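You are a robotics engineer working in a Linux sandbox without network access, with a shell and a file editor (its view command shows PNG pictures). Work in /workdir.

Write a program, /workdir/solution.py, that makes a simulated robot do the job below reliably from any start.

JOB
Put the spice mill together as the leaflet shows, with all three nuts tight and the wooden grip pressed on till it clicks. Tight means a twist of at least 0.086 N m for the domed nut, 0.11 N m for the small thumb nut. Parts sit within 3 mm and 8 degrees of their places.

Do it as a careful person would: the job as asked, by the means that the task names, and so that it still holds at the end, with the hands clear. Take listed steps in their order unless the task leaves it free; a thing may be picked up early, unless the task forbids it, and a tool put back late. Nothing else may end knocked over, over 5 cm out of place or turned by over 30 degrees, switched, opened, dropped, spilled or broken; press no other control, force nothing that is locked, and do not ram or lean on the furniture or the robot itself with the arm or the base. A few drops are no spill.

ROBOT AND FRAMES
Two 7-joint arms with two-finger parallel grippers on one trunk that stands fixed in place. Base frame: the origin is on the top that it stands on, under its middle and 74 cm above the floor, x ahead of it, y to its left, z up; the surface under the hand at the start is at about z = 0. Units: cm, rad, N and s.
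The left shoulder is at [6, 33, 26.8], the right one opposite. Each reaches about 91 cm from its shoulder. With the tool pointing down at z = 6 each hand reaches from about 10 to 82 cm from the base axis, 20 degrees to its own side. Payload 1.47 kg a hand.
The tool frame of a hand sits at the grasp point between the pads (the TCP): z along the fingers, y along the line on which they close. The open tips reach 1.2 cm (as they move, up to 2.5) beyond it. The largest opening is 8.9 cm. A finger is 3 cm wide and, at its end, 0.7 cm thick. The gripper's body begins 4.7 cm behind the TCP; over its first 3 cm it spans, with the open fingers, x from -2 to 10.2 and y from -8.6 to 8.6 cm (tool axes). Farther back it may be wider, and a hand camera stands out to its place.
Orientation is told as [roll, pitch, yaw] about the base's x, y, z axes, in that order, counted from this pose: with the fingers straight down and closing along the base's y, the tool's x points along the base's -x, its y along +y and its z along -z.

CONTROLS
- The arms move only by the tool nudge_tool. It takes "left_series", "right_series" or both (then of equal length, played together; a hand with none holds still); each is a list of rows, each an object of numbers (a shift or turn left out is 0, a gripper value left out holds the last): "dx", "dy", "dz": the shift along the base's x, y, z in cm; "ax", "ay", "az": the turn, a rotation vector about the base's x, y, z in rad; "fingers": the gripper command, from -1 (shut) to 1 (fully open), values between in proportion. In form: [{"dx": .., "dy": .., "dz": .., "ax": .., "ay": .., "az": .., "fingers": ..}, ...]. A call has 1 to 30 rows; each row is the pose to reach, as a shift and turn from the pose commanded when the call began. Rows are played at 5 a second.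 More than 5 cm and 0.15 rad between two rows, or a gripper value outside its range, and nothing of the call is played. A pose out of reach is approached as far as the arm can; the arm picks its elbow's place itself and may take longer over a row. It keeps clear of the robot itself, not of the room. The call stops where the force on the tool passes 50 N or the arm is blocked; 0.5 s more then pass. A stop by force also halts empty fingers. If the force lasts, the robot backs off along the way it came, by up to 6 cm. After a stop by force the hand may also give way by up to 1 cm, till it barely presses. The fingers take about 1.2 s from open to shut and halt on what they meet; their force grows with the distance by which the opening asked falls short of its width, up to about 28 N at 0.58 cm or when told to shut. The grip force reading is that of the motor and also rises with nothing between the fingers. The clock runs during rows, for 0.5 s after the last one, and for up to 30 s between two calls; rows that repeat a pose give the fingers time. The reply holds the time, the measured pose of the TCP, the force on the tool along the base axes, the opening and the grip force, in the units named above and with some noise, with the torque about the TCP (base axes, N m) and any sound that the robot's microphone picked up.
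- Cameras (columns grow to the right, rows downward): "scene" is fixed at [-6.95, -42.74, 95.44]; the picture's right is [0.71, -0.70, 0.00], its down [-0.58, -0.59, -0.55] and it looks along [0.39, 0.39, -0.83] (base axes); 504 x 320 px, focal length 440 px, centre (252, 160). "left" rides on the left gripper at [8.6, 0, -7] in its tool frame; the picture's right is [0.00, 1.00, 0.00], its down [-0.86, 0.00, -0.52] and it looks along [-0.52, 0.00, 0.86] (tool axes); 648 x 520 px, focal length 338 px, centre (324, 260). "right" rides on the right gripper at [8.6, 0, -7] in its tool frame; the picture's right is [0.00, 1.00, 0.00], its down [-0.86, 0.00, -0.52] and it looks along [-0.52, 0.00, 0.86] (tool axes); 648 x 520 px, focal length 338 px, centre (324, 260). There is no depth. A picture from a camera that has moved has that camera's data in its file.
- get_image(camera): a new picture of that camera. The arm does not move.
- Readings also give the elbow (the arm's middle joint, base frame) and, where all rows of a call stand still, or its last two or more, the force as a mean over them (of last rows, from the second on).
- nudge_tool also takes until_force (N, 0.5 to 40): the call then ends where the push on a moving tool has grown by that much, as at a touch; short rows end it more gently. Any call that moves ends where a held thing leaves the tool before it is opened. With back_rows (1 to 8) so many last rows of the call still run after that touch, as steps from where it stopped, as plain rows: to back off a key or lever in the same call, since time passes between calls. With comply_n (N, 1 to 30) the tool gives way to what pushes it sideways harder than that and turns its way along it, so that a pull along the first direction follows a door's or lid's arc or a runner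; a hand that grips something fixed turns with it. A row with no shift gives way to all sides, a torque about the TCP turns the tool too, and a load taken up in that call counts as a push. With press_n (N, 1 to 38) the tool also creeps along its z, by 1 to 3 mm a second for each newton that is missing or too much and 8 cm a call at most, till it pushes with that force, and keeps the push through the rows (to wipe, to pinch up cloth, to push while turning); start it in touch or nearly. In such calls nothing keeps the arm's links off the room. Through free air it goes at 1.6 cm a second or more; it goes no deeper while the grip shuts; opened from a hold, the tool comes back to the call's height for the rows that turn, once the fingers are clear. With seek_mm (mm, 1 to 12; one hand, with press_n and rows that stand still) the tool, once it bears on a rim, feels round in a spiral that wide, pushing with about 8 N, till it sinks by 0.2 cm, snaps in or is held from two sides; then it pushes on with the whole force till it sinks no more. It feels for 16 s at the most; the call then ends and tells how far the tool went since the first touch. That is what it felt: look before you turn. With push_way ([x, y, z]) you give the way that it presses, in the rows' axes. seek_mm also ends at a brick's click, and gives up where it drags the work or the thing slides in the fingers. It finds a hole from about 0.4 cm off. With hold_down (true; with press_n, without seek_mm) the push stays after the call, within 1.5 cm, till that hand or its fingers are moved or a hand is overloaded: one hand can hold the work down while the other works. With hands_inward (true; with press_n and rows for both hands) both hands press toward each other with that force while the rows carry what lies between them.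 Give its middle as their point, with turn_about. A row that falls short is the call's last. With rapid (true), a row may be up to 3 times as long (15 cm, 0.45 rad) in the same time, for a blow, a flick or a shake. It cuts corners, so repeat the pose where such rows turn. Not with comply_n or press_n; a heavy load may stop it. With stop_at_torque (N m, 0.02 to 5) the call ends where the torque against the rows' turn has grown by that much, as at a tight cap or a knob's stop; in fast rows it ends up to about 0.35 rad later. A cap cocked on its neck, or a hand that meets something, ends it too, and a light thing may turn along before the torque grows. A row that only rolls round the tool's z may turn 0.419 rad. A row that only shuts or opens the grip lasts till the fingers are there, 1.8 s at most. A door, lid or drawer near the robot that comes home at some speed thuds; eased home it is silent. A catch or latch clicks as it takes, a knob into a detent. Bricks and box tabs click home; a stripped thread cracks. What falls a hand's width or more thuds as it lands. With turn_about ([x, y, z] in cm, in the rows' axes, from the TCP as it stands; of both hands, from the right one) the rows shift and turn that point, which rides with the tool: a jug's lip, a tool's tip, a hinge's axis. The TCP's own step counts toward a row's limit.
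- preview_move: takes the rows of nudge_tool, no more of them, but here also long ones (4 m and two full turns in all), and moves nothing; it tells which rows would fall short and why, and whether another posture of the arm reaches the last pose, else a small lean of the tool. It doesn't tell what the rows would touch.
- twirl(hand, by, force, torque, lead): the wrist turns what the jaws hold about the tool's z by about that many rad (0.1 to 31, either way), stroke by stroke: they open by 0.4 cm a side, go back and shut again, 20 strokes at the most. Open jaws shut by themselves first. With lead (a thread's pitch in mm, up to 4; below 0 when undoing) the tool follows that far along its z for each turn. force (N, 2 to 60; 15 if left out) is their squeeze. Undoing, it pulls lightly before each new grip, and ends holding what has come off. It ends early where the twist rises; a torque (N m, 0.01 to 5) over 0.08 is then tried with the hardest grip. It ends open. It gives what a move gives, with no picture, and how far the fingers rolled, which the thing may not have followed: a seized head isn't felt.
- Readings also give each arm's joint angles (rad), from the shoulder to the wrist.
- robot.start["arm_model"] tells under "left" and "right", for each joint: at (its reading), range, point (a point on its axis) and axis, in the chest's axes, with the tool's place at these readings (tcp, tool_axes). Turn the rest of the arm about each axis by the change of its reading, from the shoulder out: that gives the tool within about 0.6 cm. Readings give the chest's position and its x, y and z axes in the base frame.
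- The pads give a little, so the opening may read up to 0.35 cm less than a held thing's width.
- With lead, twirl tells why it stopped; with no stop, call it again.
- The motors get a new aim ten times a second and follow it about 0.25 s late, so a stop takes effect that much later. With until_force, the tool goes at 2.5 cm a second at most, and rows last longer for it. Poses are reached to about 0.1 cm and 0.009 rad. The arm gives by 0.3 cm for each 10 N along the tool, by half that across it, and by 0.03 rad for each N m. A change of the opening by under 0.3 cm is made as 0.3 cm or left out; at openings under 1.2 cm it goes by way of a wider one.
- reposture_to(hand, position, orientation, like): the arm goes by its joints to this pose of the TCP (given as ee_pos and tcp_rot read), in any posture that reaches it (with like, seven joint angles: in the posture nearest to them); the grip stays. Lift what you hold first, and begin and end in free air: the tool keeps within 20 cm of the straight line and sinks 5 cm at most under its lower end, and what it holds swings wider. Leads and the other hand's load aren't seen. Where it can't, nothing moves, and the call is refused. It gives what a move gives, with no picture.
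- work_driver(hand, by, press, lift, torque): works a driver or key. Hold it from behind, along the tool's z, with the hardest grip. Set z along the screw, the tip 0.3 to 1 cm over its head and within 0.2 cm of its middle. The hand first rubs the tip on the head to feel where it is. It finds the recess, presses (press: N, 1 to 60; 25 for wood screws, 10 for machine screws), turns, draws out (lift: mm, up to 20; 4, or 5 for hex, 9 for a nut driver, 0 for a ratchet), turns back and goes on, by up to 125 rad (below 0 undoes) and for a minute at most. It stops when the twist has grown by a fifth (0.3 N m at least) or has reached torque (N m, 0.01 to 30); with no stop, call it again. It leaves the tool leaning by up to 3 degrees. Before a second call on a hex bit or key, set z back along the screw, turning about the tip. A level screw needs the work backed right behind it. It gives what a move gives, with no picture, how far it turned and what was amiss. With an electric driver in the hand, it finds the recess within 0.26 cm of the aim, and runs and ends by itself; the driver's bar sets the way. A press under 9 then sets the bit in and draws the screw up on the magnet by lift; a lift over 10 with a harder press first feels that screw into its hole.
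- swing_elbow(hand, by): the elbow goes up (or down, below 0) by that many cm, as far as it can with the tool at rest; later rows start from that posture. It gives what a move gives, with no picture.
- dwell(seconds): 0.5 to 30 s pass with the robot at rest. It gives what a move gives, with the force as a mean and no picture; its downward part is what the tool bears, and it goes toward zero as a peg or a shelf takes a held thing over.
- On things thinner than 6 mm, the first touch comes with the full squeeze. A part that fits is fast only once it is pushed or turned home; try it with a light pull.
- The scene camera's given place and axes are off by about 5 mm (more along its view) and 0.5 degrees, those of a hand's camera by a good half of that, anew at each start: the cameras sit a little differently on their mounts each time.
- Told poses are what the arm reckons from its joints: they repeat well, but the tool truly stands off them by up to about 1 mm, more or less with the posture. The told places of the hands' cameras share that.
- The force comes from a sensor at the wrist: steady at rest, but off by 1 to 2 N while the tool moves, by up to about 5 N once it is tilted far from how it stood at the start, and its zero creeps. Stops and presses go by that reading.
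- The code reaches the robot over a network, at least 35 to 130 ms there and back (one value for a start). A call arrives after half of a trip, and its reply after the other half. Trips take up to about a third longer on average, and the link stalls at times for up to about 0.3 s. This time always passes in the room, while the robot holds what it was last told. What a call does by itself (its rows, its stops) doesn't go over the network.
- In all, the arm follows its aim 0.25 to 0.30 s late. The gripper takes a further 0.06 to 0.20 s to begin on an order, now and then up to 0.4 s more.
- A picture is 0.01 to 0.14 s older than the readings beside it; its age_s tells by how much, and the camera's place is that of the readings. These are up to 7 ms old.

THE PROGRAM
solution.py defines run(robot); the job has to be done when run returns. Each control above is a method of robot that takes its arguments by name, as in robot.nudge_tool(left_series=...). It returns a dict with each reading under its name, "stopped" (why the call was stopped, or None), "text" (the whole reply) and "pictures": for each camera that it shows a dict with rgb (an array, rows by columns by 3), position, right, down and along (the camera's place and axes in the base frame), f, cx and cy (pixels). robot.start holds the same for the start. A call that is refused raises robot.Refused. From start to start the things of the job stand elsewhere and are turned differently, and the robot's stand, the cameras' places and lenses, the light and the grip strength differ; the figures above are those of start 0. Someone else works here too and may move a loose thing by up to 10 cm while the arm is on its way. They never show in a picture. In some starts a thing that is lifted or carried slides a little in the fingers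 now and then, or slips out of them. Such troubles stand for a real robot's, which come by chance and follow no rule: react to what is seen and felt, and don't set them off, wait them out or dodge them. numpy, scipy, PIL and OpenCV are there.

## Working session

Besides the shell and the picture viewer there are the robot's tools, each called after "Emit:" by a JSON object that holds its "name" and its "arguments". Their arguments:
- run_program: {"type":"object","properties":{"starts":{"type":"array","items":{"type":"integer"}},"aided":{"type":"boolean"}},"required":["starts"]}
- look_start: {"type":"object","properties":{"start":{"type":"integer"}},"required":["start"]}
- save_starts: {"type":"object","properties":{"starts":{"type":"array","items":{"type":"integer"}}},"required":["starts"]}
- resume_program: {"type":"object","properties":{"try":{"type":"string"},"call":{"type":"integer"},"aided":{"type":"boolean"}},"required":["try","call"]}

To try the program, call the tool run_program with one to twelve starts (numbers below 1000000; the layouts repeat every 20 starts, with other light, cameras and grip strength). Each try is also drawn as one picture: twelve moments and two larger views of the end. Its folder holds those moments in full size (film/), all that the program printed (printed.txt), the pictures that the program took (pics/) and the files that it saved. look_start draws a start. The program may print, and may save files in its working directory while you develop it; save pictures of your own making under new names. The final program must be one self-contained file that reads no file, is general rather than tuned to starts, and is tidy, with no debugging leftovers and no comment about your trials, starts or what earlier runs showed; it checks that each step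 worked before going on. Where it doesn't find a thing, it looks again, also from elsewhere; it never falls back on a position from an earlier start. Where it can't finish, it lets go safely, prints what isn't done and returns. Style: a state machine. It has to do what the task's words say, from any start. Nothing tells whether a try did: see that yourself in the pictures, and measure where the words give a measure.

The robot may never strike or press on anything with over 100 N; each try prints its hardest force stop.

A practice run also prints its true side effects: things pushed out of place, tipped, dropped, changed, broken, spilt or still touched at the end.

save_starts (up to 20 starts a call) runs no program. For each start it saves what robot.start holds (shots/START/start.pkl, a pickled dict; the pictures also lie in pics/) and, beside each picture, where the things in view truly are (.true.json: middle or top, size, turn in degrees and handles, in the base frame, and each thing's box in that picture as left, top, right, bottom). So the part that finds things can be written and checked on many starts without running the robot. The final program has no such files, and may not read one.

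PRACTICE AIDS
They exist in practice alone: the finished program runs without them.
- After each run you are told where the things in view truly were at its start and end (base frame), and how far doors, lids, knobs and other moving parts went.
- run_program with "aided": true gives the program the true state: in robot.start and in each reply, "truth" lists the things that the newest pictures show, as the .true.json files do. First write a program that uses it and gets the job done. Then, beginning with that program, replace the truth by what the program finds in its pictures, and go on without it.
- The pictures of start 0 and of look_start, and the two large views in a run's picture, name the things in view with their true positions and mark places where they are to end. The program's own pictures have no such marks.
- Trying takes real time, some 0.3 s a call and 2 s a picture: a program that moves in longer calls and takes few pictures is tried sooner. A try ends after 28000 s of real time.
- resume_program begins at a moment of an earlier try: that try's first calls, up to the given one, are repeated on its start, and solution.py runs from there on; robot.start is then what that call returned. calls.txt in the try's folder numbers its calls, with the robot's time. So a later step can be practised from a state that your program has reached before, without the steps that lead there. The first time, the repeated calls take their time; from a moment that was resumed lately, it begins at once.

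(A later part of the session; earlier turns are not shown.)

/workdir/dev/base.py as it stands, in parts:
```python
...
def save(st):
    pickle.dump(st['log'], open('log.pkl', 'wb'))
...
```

View /tmp/sheet167b.png

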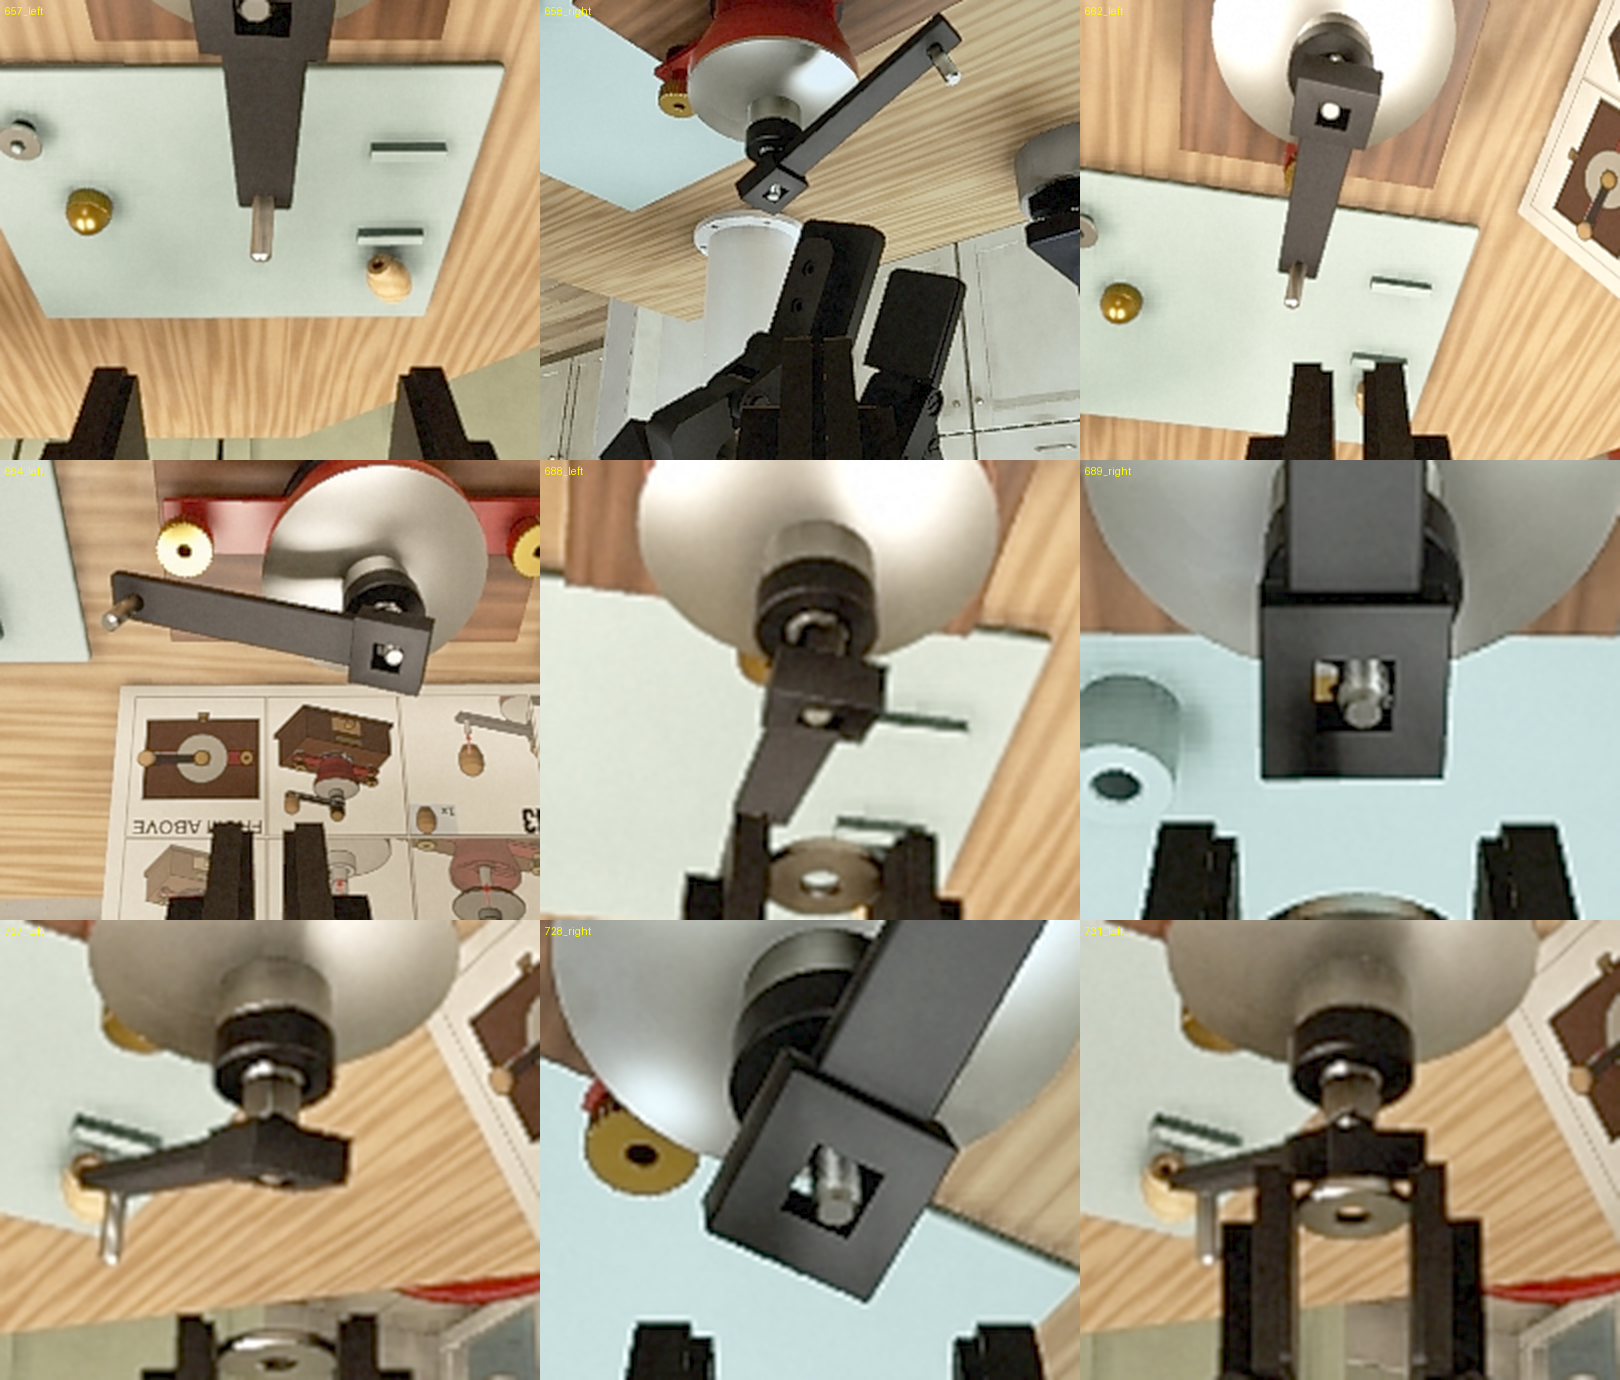

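```bash
cd /workdir; python - <<'E'
from PIL import Image, ImageDraw
names=['620_left','632_left','633_right','636_left','637_right','639_left','640_right','642_left','643_right']
W,H=560,500
sheet=Image.new('RGB',(3*W,3*H))
for i,n in enumerate(names):
    im=Image.open(f'runs/041_start167/pics/{n}.png').convert('RGB')
    im=im.crop((324-140,270-125,324+140,270+125))
    im=im.resize((W,H),Image.LANCZOS).point(lambda v:int(255*(v/255)**0.6))
    ImageDraw.Draw(im).text((5,5),n,fill=(255,255,0))
    sheet.paste(im,((i%3)*W,(i//3)*H))
sheet.save('/tmp/sheet167c.png')
E
sed -n 596,656p runs/041_start167/calls.txt | tr '\n' ';'; sed -n 315,332p src/90_job.py
```

```text
596 1221.1 s nudge_tool;597 1222.3 s nudge_tool;598 1223.9 s nudge_tool;599 1225.2 s nudge_tool;600 1227.2 s nudge_tool;601 1228.8 s nudge_tool;602 1230.2 s nudge_tool;603 1230.3 s get_image;604 1230.4 s get_image;605 1235.6 s reposture_to;606 1236.9 s reposture_to;607 1238.5 s nudge_tool;608 1238.5 s get_image;609 1244.7 s reposture_to;610 1244.8 s get_image;611 1249.7 s reposture_to;612 1251.9 s reposture_to;613 1254.7 s reposture_to;614 1255.9 s nudge_tool;615 1256.0 s get_image;616 1257.5 s nudge_tool;617 1259.6 s reposture_to;618 1261.0 s nudge_tool;619 1261.0 s get_image;620 1265.0 s nudge_tool;621 1266.5 s reposture_to;622 1268.3 s nudge_tool;623 1270.0 s nudge_tool;624 1270.0 s get_image;625 1271.3 s nudge_tool;626 1275.3 s nudge_tool;627 1276.7 s nudge_tool;628 1279.5 s nudge_tool;629 1281.8 s nudge_tool;630 1285.1 s reposture_to;631 1286.3 s nudge_tool;632 1290.1 s reposture_to;633 1290.2 s get_image;634 1290.3 s get_image;635 1292.2 s nudge_tool;636 1294.4 s nudge_tool;637 1294.5 s get_image;638 1294.6 s get_image;639 1298.2 s nudge_tool;640 1300.0 s nudge_tool;641 1303.4 s nudge_tool;642 1304.6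 s nudge_tool;643 1308.0 s nudge_tool;644 1309.2 s nudge_tool;645 1312.6 s nudge_tool;646 1313.8 s nudge_tool;647 1317.2 s nudge_tool;648 1318.3 s nudge_tool;649 1319.6 s nudge_tool;650 1320.8 s nudge_tool;651 1321.6 s nudge_tool;652 1321.7 s get_image;653 1321.8 s get_image;654 1326.5 s nudge_tool;655 1327.9 s nudge_tool;656 1331.3 s nudge_tool;        def pivoted(thing):
            return fit([thing.moved(R=turn(angle * hand.R[:, 1])) for angle in (0, *both(0.15), *both(0.3))], loose)

        slides = product((-0.6, -0.3, 0, 0.3, 0.6), [0], (-0.4, 0, 0.3, 0.6, 0.9))
        still, slid = fit([grasped], firm), fit([self.part, *(grasped.moved(hand.R @ slide) for slide in slides)], firm)
        for_slide = 0.1 if sum(support(slid, [view])[0] > 0 for view in views) > 1 else 0.2
        for_pivot = 0.15 if self.step.sweep else 0.05
        options = [(still, firm, 0), (slid, firm, for_slide), (pivoted(still), loose, for_pivot), (pivoted(slid), loose, for_slide + for_pivot)]
        part, tie, _ = max(options, key=lambda option: max(support(option[0], views)[0], 0.35) - option[2])
        part, = self.bench.measure_mill(views, [part], [tie])
        load.thing = (keyed(kind, part, views) if kind in KEYS and support(part, views)[0] > 0.3 else part).within(hand.R, hand.p)
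        if support(part, views)[0] > support(still, views)[0] + 0.22:
            load.anchor = load.thing
        if self.step.name == "crank":
            self.things["spindle"] = keyed("spindle", self.things["spindle"], views)
        hand.read()

    def line_up(self):
```

View /tmp/sheet167c.png

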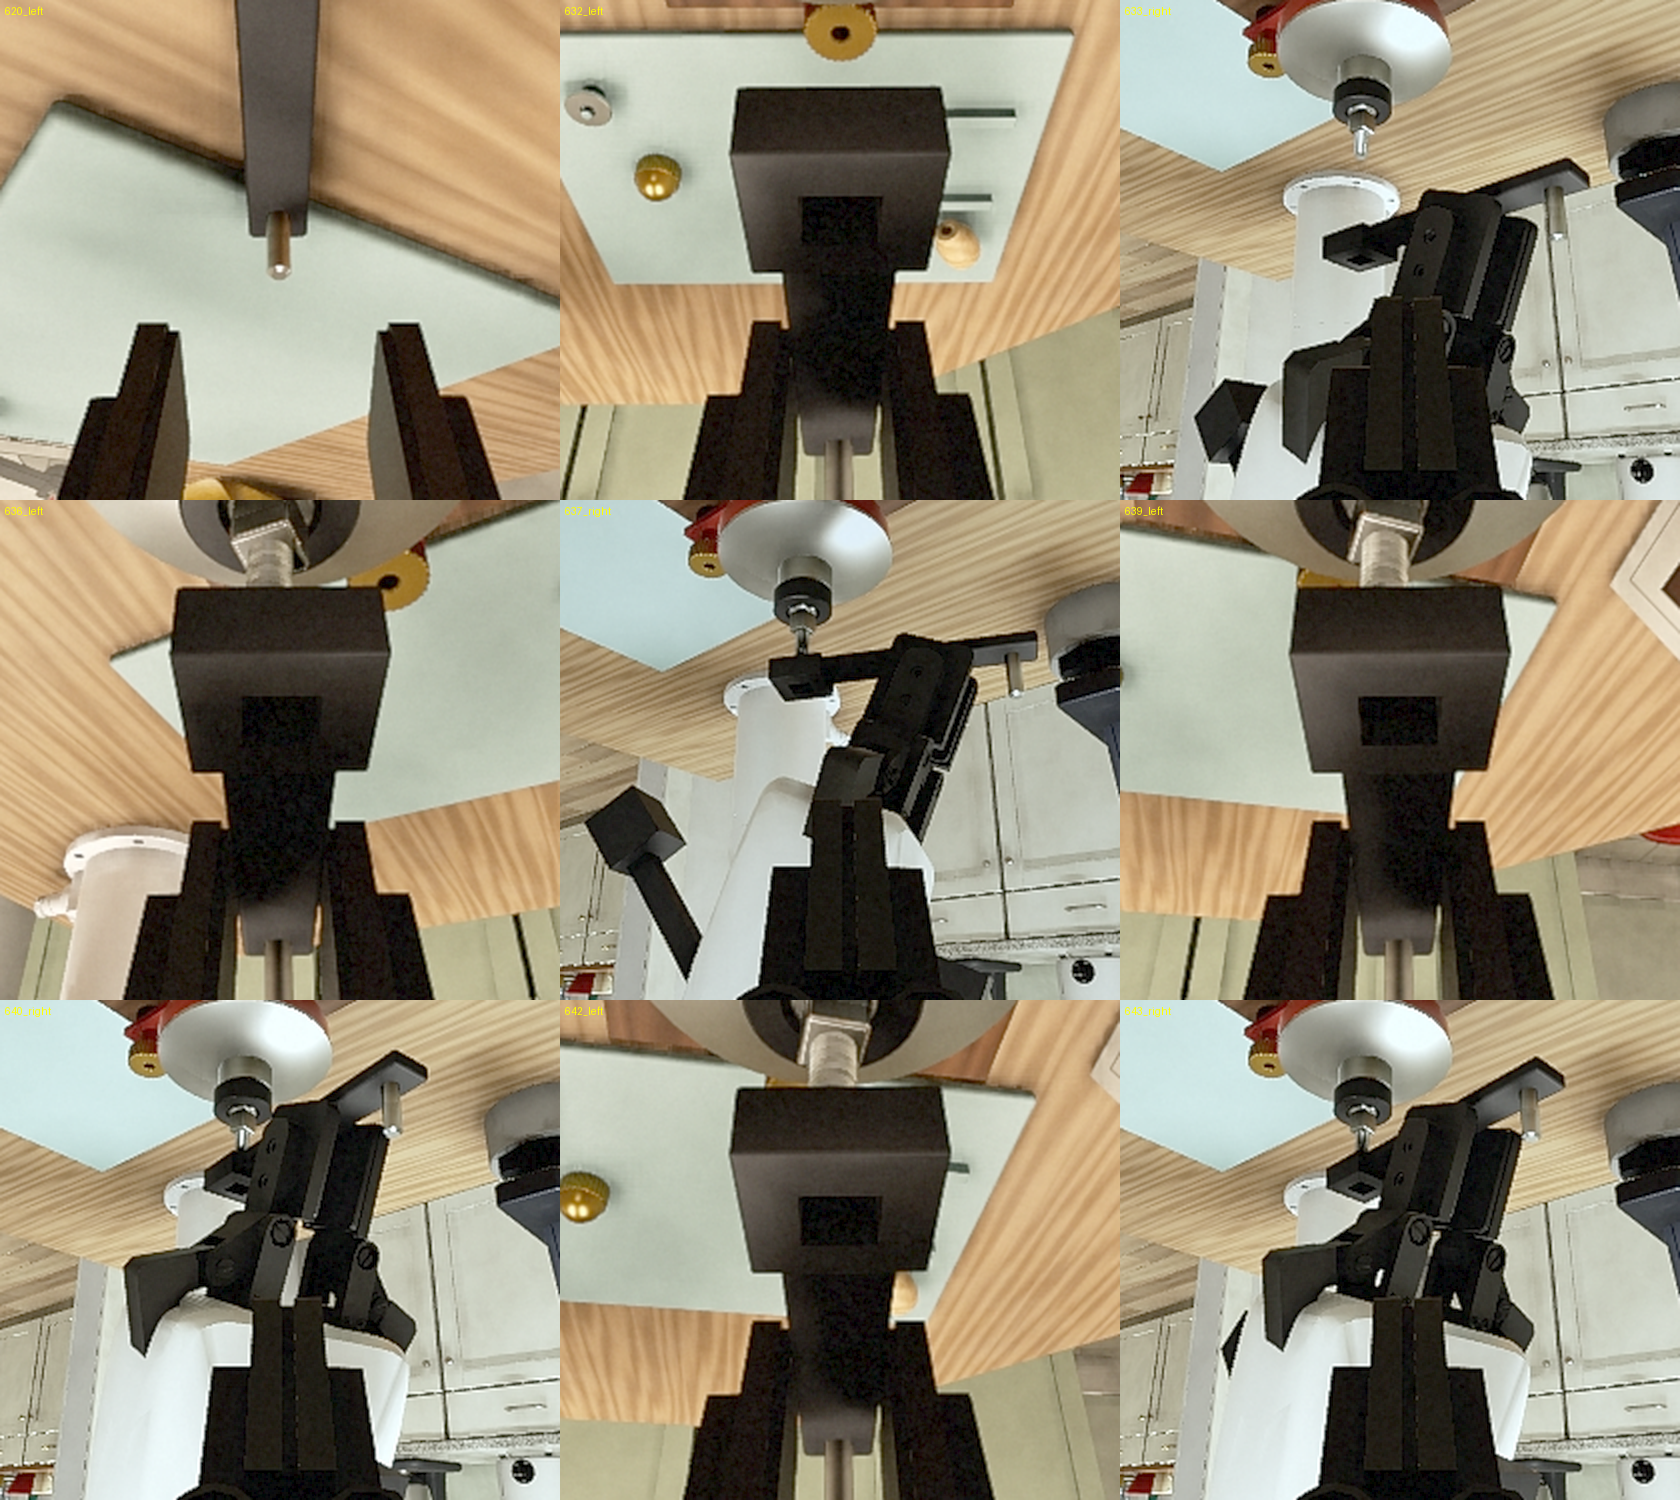

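```bash
cd /workdir; cat src/60_bench.py; cat src/debug.py
```

```text
# ---------------------------------------------------------------- what stands where

TABLE = np.array([(-4, -66), (68, 66)])
ROBOT_FEET = [(6, 33), (0, 0), (6, -33)]


class Ground:
    """The height of whatever stands within some radius of each place."""
    CORNER, SIZE = np.array([-15, -85]), np.array([100, 170])

    def __init__(self, things):
        self.points, self.maps = np.vstack([np.zeros((1, 3)), *(thing.skin for thing in things)]), {}

    def cells(self, P, cell):
        return tuple((np.clip(P[:, :2] - self.CORNER, 0, self.SIZE) / cell + 0.5).astype(int).T)

    def height(self, P, radius):
        cell = max(0.1, radius / 5)
        if radius not in self.maps:
            grid = np.zeros((self.SIZE / cell).astype(int) + 2, np.float32)
            np.maximum.at(grid, self.cells(self.points, cell), self.points[:, 2].astype(np.float32))
            span = 2 * round(radius / cell) + 1
            self.maps[radius] = cv2.dilate(grid, cv2.getStructuringElement(cv2.MORPH_ELLIPSE, (span, span)))
        return self.maps[radius][self.cells(P, cell)]

    def gap(self, P, radius):
        return (P[:, 2] - self.height(P, radius)).min()

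    def stand(self, thing, flip=0.0):
        """The thing stood on its foot, or with a flip on its head, at the place where it is."""
        R = about_z(heading(thing.R @ about_y(flip))) @ about_y(flip)
        level = resting(thing.shape, R, 0).moved([*thing.middle[:2], 0])
        return level.moved(np.median(self.height(level.dots(100), 0.2)) * UP)


@lru_cache(2)
def ground_of(*things):
    return Ground(things)


class Bench:
    def __init__(self):
        self.things, self.boards, self.fitted, self.woods, self.mistaken = {}, [], [], {}, []
        self.leniency, self.astray = 1.0, None

    @property
    def box(self):
        return self.things["box"]

    @property
    def middle(self):
        return np.mean([board.t for board in self.boards], 0)

    def ground(self, without=None):
        return ground_of(*self.boards, *(thing for name, thing in self.things.items() if name != without))

    def move_box(self, box):
        for name in self.fitted:
            self.things[name] = self.things[name].within(self.box.R, self.box.t).placed(box.R, box.t)
        self.things["box"] = box

    def find_fixtures(self, views):
        """Finds the box, the boards, the leaflet and the napkin, and with them how the cameras are mounted."""
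        self.woods = {side: wood_colour([view for view in views if view.side == side]) for side in ("left", "right")}
        relief = Relief(views, *TABLE, 0.4)
        (box,), = relief.peaks(poses_of("box"), 1, 1)
        boards = [board for board, in relief.peaks(poses_of("board"), 40, 1, [box]) if shade(board, views, self.woods)[0][2] < -0.2]
        boards = boards[:1] + [board for board in boards if distance(board.t, boards[0].t) > 22][:1]
        if len(boards) < 2:
            return False
        box, *self.boards = adjust([box, *boards], [LEVEL] * 3, views, (8, 6, 4, 3, 2, 1.5), UNKNOWN_MOUNT)
        leaflets = [refine(leaflet, views, tie=LEVEL) for leaflet, in relief.peaks(poses_of("leaflet"), 8, 1, [box, *self.boards])]
        self.things["box"] = self.front_forward(box, views)
        self.things["leaflet"] = max(leaflets, key=lambda sheet: support(sheet, views)[0] - 2 * shade(sheet, views, self.woods)[0][2])
        self.find_fittings(views)
        self.find_napkin(views)
        return support(box, views)[0] > 0.4

    def front_forward(self, box, views):
        """The box with the side that bears the yellow label as its front."""
        def label(box):
            P = box.at([(-6.05, y, z) for y in np.linspace(-2, 2, 9) for z in (5.7, 6.0, 6.3)])
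            facing = [view for view in views if unit(view.eye - P[0]) @ box.R[:, 0] < -0.17]
            seen = [tint(view.colours(P, box.shape), self.woods[view.side]) for view in facing]
            seen = [np.percentile(tints[:, 0] + tints[:, 2], 70) for tints in seen if len(tints) > 15]
            return np.median(seen) if seen else -0.6

        return max(box, box.moved(R=about_z(np.pi)), key=label)

    def find_fittings(self, views):
        def choices(board, fittings):
            for R in (board.R, board.R @ about_z(np.pi)):
                things = {name: Thing(SHAPES[name], R, board.t + R @ place) for name, place in fittings.items()}
                yield sum(support(thing, views)[1] for thing in things.values()), things

        ways = [[max(choices(*pair), key=lambda choice: choice[0]) for pair in zip(boards, FITTINGS)]
                for boards in (self.boards, self.boards[::-1])]
        for _, things in max(ways, key=lambda way: way[0][0] + way[1][0]):
            self.things.update(things)

    def find_napkin(self, views):
        x, y = np.meshgrid(*(np.arange(*ends) for ends in TABLE.T), indexing="ij")
        P, votes = np.c_[x.ravel(), y.ravel(), np.ones(x.size)], np.zeros(x.size)
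        for view in views:
            tints = tint(view.colours(P), self.woods[view.side])
            votes[view.sees(P)] += np.where(tints[:, 2] > 0.4, 1, -0.5)
        _, labels, stats, _ = cv2.connectedComponentsWithStats((votes > 0).reshape(x.shape).astype(np.uint8))
        for k in np.flatnonzero(stats[1:, cv2.CC_STAT_AREA] > 30) + 1:
            middle, size, angle = cv2.minAreaRect(P[labels.ravel() == k, :2].astype(np.float32))
            block = Block(both(size[0] / 2 + 1), both(size[1] / 2 + 1), (0, 7.5))
            self.things[f"napkin {k}"] = Thing(Shape([block], gap=5), about_z(np.radians(angle)), [*middle, 0])

    def off_colour(self, kind, thing, views):
        lo, hi = np.array(LOOKS[kind][1:]).T
        usual, greyest = shade(thing, views, self.woods)
        excess = np.maximum(lo - usual, (greyest if kind in STEEL else usual) - hi)
        return ((np.maximum(excess, 0) / (0.4, 0.15, 0.15)) ** 2).sum() / self.leniency

    def merit(self, kind, thing, views, ground):
        """About 1 for a part that is really there: by its edges, its colour and how it rests."""
        P = thing.dots(300)
        gaps = P[:, 2] - ground.height(P, 0.2)
        unsteady = max(gaps.min() - 0.3, 0) + (0 if kind in KEPT_ON else 2 * np.mean(gaps < -0.35))
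        return support(thing, views)[1] / LOOKS[kind][0] - min(self.off_colour(kind, thing, views), 2) - unsteady

    def candidates(self, kind, relief, count, each):
        """Where a part of this kind may be, with its merit, the best first."""
        ground, found, keeper = self.ground(), [], self.things.get(KEPT_ON.get(kind))
        if keeper:
            thing = refine(Thing(SHAPES[kind], keeper.R, keeper.t), relief.views, (3, 2, 1.5), STANDING)
            merit = self.merit(kind, thing, relief.views, ground)
            if merit > 0.45:
                return [(merit, thing)]
        taken = [thing for name, thing in self.things.items() if name not in ("rails", "peg")]
        taken += [thing for thing in self.mistaken if thing.shape is SHAPES[kind]]
        fallen = kind == self.astray
        places = relief.peaks(poses_of(kind, fallen=fallen), count + 4 * fallen, each, taken)
        if self.fitted and relief.covers(self.box.t):
            top = Relief(relief.views, self.box.t[:2] - 10, self.box.t[:2] + 10, 0.2)
            places += top.peaks(poses_of(kind, (BOX_TOP, BOX_TOP + 0.7), fallen), 3, each)
        for poses in places:
            views, on_robot = best_views(poses[0], relief.views), any(distance(poses[0].middle[:2], foot) < 8.5 for foot in ROBOT_FEET)
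            if views and not on_robot and self.off_colour(kind, poses[0], views) < 2:
                things = [refine(pose, views, (4, 3, 2)) for pose in poses] + [refine(ground.stand(poses[0]), views, tie=LEVEL)]
                found += [(self.merit(kind, thing, views, ground), thing) for thing in things]
        return sorted(found, key=lambda pair: -pair[0])

    def find_parts(self, relief):
        """Enters the parts that are not yet known and that the pictures show, those that are plainly seen first."""
        for least, (kind, names) in product((0.65, 0.25), NAMES.items()):
            missing = [name for name in names if name not in self.things]
            found = self.candidates(kind, relief, int(4 + 60 / LOOKS[kind][0]), 4) if missing else []
            for name in missing:
                if found and found[0][0] > least:
                    self.things[name] = found[0][1]
                    found = [pair for pair in found if distance(pair[1].middle, self.things[name].middle) > 1.8]

    def find_parts_anew(self, relief):
        loose = {name: self.things.pop(name) for name in KIND if name in self.things and name not in self.fitted}
        self.find_parts(relief)
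        self.things.update({name: thing for name, thing in loose.items() if name not in self.things})

    def measure_all(self, views):
        """Measures the box, the boards and the cameras' mounts once more, now along with the parts that are well seen."""
        parts = [self.things[name] for name in KIND if name in self.things and support(self.things[name], views)[0] > 0.5]
        fixtures = [self.box, *self.boards]
        fitted = adjust(fixtures + parts, [LEVEL] * 3 + [FREE] * len(parts), views, (4, 3, 2, 2, 1.5, 1.5) * 3, UNKNOWN_MOUNT)
        self.things["box"], *self.boards = fitted[:3]
        self.find_fittings(views)

    def locate(self, name, views):
        """Measures a part in close pictures of the place where it is thought to be, or forgets it."""
        kind, guess = KIND[name], self.things.pop(name)
        ground, reach = self.ground(), guess.shape.radius + 4

        def merit(thing):
            return self.merit(kind, thing, views, ground)

        def levelled(thing):
            stood = ground.stand(thing, np.pi * (thing.R[2, 2] < 0))
            return best_of([refine(stood, views, (span, 3, 2, 1.5), LEVEL) for span in (3, 5, 8)], views)

        found = self.candidates(kind, Relief(views, guess.middle[:2] - reach, guess.middle[:2] + reach, 0.15), 3, 5)
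        thing = max([refine(guess, views), levelled(guess), *(thing for _, thing in found)], key=merit)
        for angle in (0.3, 0.12):
            turns = [*leanings((0, 1), (angle, 4)), turn(np.pi * thing.R[:, 0])]
            thing = max((refine(thing.moved(R=R), views) for R in turns), key=merit)
        if kind in SAME_WAY_UP and thing.R[2, 2] < 0:
            thing = thing.moved(R=turn(np.pi * thing.R[:, 0]))
        level = levelled(thing)
        if merit(level) > merit(thing) - 0.08 * abs(merit(thing)) - 0.1 * (angle_between(level.R, thing.R) < 0.07):
            thing = level
        if merit(thing) < 0.3 or support(thing, views)[0] < 0.38:
            self.mistaken.append(guess)
            return False
        if kind in SMALL and tilt(thing.R) < 0.1 and distance(ground.stand(thing).t, thing.t) < 0.45:  # it has no rest at so slight a tilt
            thing = ground.stand(thing)
        if kind == "drawer":
            thing = max(thing, thing.moved(1.8 * thing.R[:, 0], turn(np.pi * thing.R[:, 2])), key=lambda way: self.knob(way, views))
        if kind in ROUND:
            thing = Thing(thing.shape, about_z(np.arctan2(thing.R[1, 2], thing.R[0, 2])) @ about_y(tilt(thing.R)), thing.t)
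        self.things[name] = keyed(kind, thing, views) if kind in KEYS else thing
        return True

    def knob(self, drawer, views):
        """How well the pictures show a knob where the drawer has it in this pose."""
        self.things["drawer"] = drawer
        return support(Thing(KNOB, drawer.R, drawer.t), views)[1]

    def confirm(self, name, view, earlier):
        """Whether a part is still where it was measured; the new picture then goes into the measure."""
        thing = self.things[name]
        tie = STANDING if tilt(thing.R) > 0.01 else SHIFT_ONLY
        seen = best_of([refine(thing, [view], (span, 4, 3, 2, 1.5), tie) for span in (4, 8, 12)], [view])
        if distance(seen.t, thing.t) > 0.5 or support(seen, [view])[0] < 0.4:
            return False
        self.things[name] = refine(seen, [view, *earlier], (4, 3, 2, 1.5), tie)
        return True

    def measure_mill(self, views, things=(), ties=()):
        """Measures the box with the spindle and the crank, which have some play on it, along with other things."""
        self.move_box(refine(self.box, views, (5, 3, 2), LEVEL))
        parts, plays = {}, []
        if "spindle" in self.fitted:
            parts["spindle"] = self.leaning_spindle(views)
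            plays.append(HELD_SPINDLE if "hopper" in self.fitted else LOOSE_SPINDLE)
        if "crank" in self.fitted:
            parts["crank"] = self.swung(self.things["crank"], views)
            plays.append(SWINGING)
        tie = jointed(self.box, list(parts.values()), plays)
        box, *rest = adjust([self.box, *parts.values(), *things], [tie, *ties], views, (3, 2, 2, 1.5, 1.5, 1.5), KNOWN_MOUNT)
        self.move_box(box)
        self.things.update(zip(parts, rest))
        return rest[len(parts):]

    def in_play(self, part, views, play):
        return refine(part, views, (3, 2, 1.5), jointed(self.box, [part], [play])[6:, 6:])

    def leaning_spindle(self, views):
        """The spindle stands on the box's axis, unless the pictures clearly show it leaning in its bore."""
        upright = Thing(SHAPES["spindle"], about_z(heading(self.things["spindle"].R)), self.box.t + SPINDLE_FOOT * UP)
        if "hopper" in self.fitted:
            return upright
        straight, *leaning = (self.in_play(Thing(upright.shape, R @ upright.R, upright.t), views, LOOSE_SPINDLE)
                              for R in leanings((0, 1), (0.035, 6)))
        best = best_of(leaning, views)
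        return best if support(best, views)[0] > support(straight, views)[0] + 0.15 else upright

    def swung(self, crank, views):
        """The crank as it has swung round the spindle and drooped."""
        def best_among(swings):
            ways = [Thing(crank.shape, about_z(heading(crank.R) + swing) @ about_y(droop), self.box.t + CRANK_FOOT * UP)
                    for swing, droop in product(swings, (0, 0.04, 0.08, 0.12))]
            ways.sort(key=lambda way: -support(way, views)[1])
            return best_of([self.in_play(way, views, SWINGING) for way in ways[:8]], views)

        near = best_among(np.arange(-4, 5) * 0.04)
        far = near if support(near, views)[0] > 0.5 else best_among(circle(120))
        return far if support(far, views)[0] > 0.55 else near

    def follow_box(self, views):
        """Measures the box anew and tells how far it has moved."""
        old = self.things.pop("box")
        box = best_of([refine(old.moved(R=about_z(a)), views, (8, 5, 3, 2, 1.5), LEVEL) for a in (0, *both(0.12))], views)
        if support(box, views)[0] < 0.45:
            places = Relief(views, old.t[:2] - 25, old.t[:2] + 25, 0.4).peaks(poses_of("box"), 3, 2)
            box = best_of([box, *(refine(pose, views, (8, 5, 3, 2, 1.5), LEVEL) for poses in places for pose in poses)], views)
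            if box.R[:, 0] @ old.R[:, 0] < 0:
                box = box.moved(R=about_z(np.pi))
        self.things["box"] = old
        self.move_box(box)
        return distance(box.t, old.t) + 9 * angle_between(box.R, old.R)


# ================================================================ development harness
import os, pickle, time, traceback

cv2.setNumThreads(1)
RESUME = None
STOP_AFTER = None
TRUE = {'spice mill box': 'box', 'spice drawer': 'drawer', 'mill spindle': 'spindle', 'cone burr': 'cone', 'ring burr': 'ring',
        'red hopper': 'hopper', 'hopper cover': 'cover', 'spacer collar': 'collar', 'iron crank': 'crank', 'crank washer': 'washer',
        'small thumb nut': 'thumb nut', 'domed nut': 'domed nut', 'wooden crank grip': 'grip'}
SHAPE_NAME = {id(shape): name for name, shape in SHAPES.items()}


def pack(t):
    return SHAPE_NAME.get(id(t.shape)) or t.shape.solids[0].hi, t.R, t.t


def unpack(p):
    shape = SHAPES[p[0]] if isinstance(p[0], str) else Shape([Block(both(p[0][0]), both(p[0][1]), (0, p[0][2]))], gap=5)
    return Thing(shape, p[1], p[2])


def snapshot(job):
    b = job.bench
    return dict(things={n: pack(t) for n, t in b.things.items()}, boards=[pack(t) for t in b.boards], fitted=list(b.fitted),
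                woods=b.woods, mistaken=[pack(t) for t in b.mistaken], mounts=[h.mount for h in job.rig.hands], offsets=[list(h.offsets) for h in job.rig.hands],
                reply={k: v for k, v in job.rig.reply.items() if k != 'pictures'})


def restore(job, s):
    b = job.bench
    b.things.clear()
    b.things.update({n: unpack(p) for n, p in s['things'].items()})
    b.boards, b.fitted, b.woods, b.mistaken = [unpack(p) for p in s['boards']], list(s['fitted']), s['woods'], [unpack(p) for p in s['mistaken']]
    job.rig.reply = s['reply']
    for h, m in zip(job.rig.hands, s['mounts']):
        h.mount = m
        h.offsets = list(s['offsets'][h.side == 'right']) if 'offsets' in s else [np.zeros(3)] * 999
        h.read()


class Recorder:
    def __init__(self, robot, n=0, start=None):
        self.robot, self.n, self.Refused, self.truth, self.clock = robot, n, robot.Refused, [], 0
        self.start = {**(start or {}), **robot.start, 'pictures': (start or robot.start)['pictures']}
        self.tape, self.log = open('tape.pkl', 'wb'), open('log.txt', 'w')
        self.keep('start', {}, self.start)

    def say(self, text):
        self.log.write(text + '\n')
        self.log.flush()

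    def keep(self, control, arguments, reply):
        r = {k: v for k, v in reply.items() if k != 'pictures'}
        r['pictures'] = {s: {k: v for k, v in p.items() if k != 'rgb'} for s, p in reply.get('pictures', {}).items()}
        pickle.dump((self.n, control, arguments, r), self.tape)
        self.tape.flush()
        if control == 'get_image' and reply.get('truth'):
            self.truth = reply['truth']
        self.clock = reply.get('clock', self.clock)

    def __getattr__(self, control):
        def call(**a):
            self.n += 1
            try:
                r = getattr(self.robot, control)(**a)
            except self.robot.Refused as e:
                self.keep(control, a, {'refused': str(e)})
                self.say(f'    {self.n} {control} REFUSED {e}')
                raise
            self.keep(control, a, r)
            if control == 'get_image':
                self.say(f"    {self.n} pic {a['camera']}")
            else:
                s = a.get('hand') or ('left' if 'left_series' in a else 'right')
                rows = a.get(s + '_series', [])
                o = ' '.join(f'{k}={v:.2g}' for k, v in a.items() if isinstance(v, (int, float)))
                f = lambda k, n=2: ','.join(f'{x:.{n}f}' for x in r[f'{s}_{k}'])
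                self.say(f"    {self.n} {s[0]} {len(rows) or control} {o} p {f('ee_pos')} r {f('tcp_rot')} w {r[s + '_grip_width']:.2f} F {f('ft_force', 1)} Tz {r[s + '_ft_torque'][2]:.3f}"
                         + (f" STOP {r['stopped'][:60]}" if r['stopped'] else '') + (f" HEARD {r['heard']}" if r.get('heard') else ''))
            return r
        return call


def compare(job, truth, name):
    thing = job.things.get(name)
    found = [t for t in truth if TRUE.get(t['name']) == KIND.get(name, name)]
    if thing is None:
        return f'{name}: unknown'
    text = f"{name} at {np.round(thing.middle, 2)} tilt {np.degrees(tilt(thing.R)):.0f} yaw {np.degrees(heading(thing.R)):.0f}"
    if found:
        t = min(found, key=lambda t: distance(t['centre'], thing.middle))
        text += f" | err {np.round(thing.middle - t['centre'], 2)} tilt {t['tilt']} yaw {t['yaw'] + 90:.0f}"
    return text


def instrument(job, rec):
    def wrapped(f, name):
        def g():
            if name == 'NEXT_PART':
                pickle.dump(snapshot(job), open(f'snap_{rec.n}.pkl', 'wb'))
                if STOP_AFTER in job.bench.fitted:
                    return State.FINISH
            t0, result = time.process_time(), 'TROUBLE'
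            rec.say(f"[{rec.n} {rec.clock:.0f}s] {name} {job.step.name if job.step else ''}")
            try:
                result = f()
                return result
            except Trouble as e:
                result = f'TROUBLE {e}'
                raise
            finally:
                text = f"  => {getattr(result, 'name', result)} cpu {time.process_time() - t0:.1f}"
                if name == 'CHOOSE' and job.plan:
                    p = job.plan
                    text += f" {p.hand.side} seat {p.to_seat} cost {p.cost:.1f} x {p.pinch.band.x} {'lean %.2f aside %s depth %s' % (p.pinch.lean, p.pinch.aside, p.pinch.depth) if isinstance(p.pinch, Pinch) else 'SNATCH'} open {p.opening:.1f} drop {p.goal.drop:.2f}"
                elif name == 'SURVEY':
                    text += ''.join('\n     ' + compare(job, rec.truth, n) for n in ('box', *KIND))
                elif name != 'NEXT_PART':
                    text += ' ' + compare(job, rec.truth, job.step.name if job.step else 'box')
                rec.say(text)
        return g
    for state in State:
        if state is not State.FINISH:
            setattr(job, state.name.lower(), wrapped(getattr(job, state.name.lower()), state.name))


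def run(robot):
    if RESUME:
        folder, n = RESUME
        rec = Recorder(robot, n, pickle.load(open('/workdir/shots/0/start.pkl', 'rb')))
    else:
        rec = Recorder(robot)
    job = Job(rec)
    instrument(job, rec)
    try:
        if RESUME:
            restore(job, pickle.load(open(f'/workdir/runs/{folder}/snap_{n}.pkl', 'rb')))
        job.run(State.NEXT_PART if RESUME else State.SURVEY)
    except Exception:
        rec.say(traceback.format_exc())
        print(traceback.format_exc()[-600:])
```

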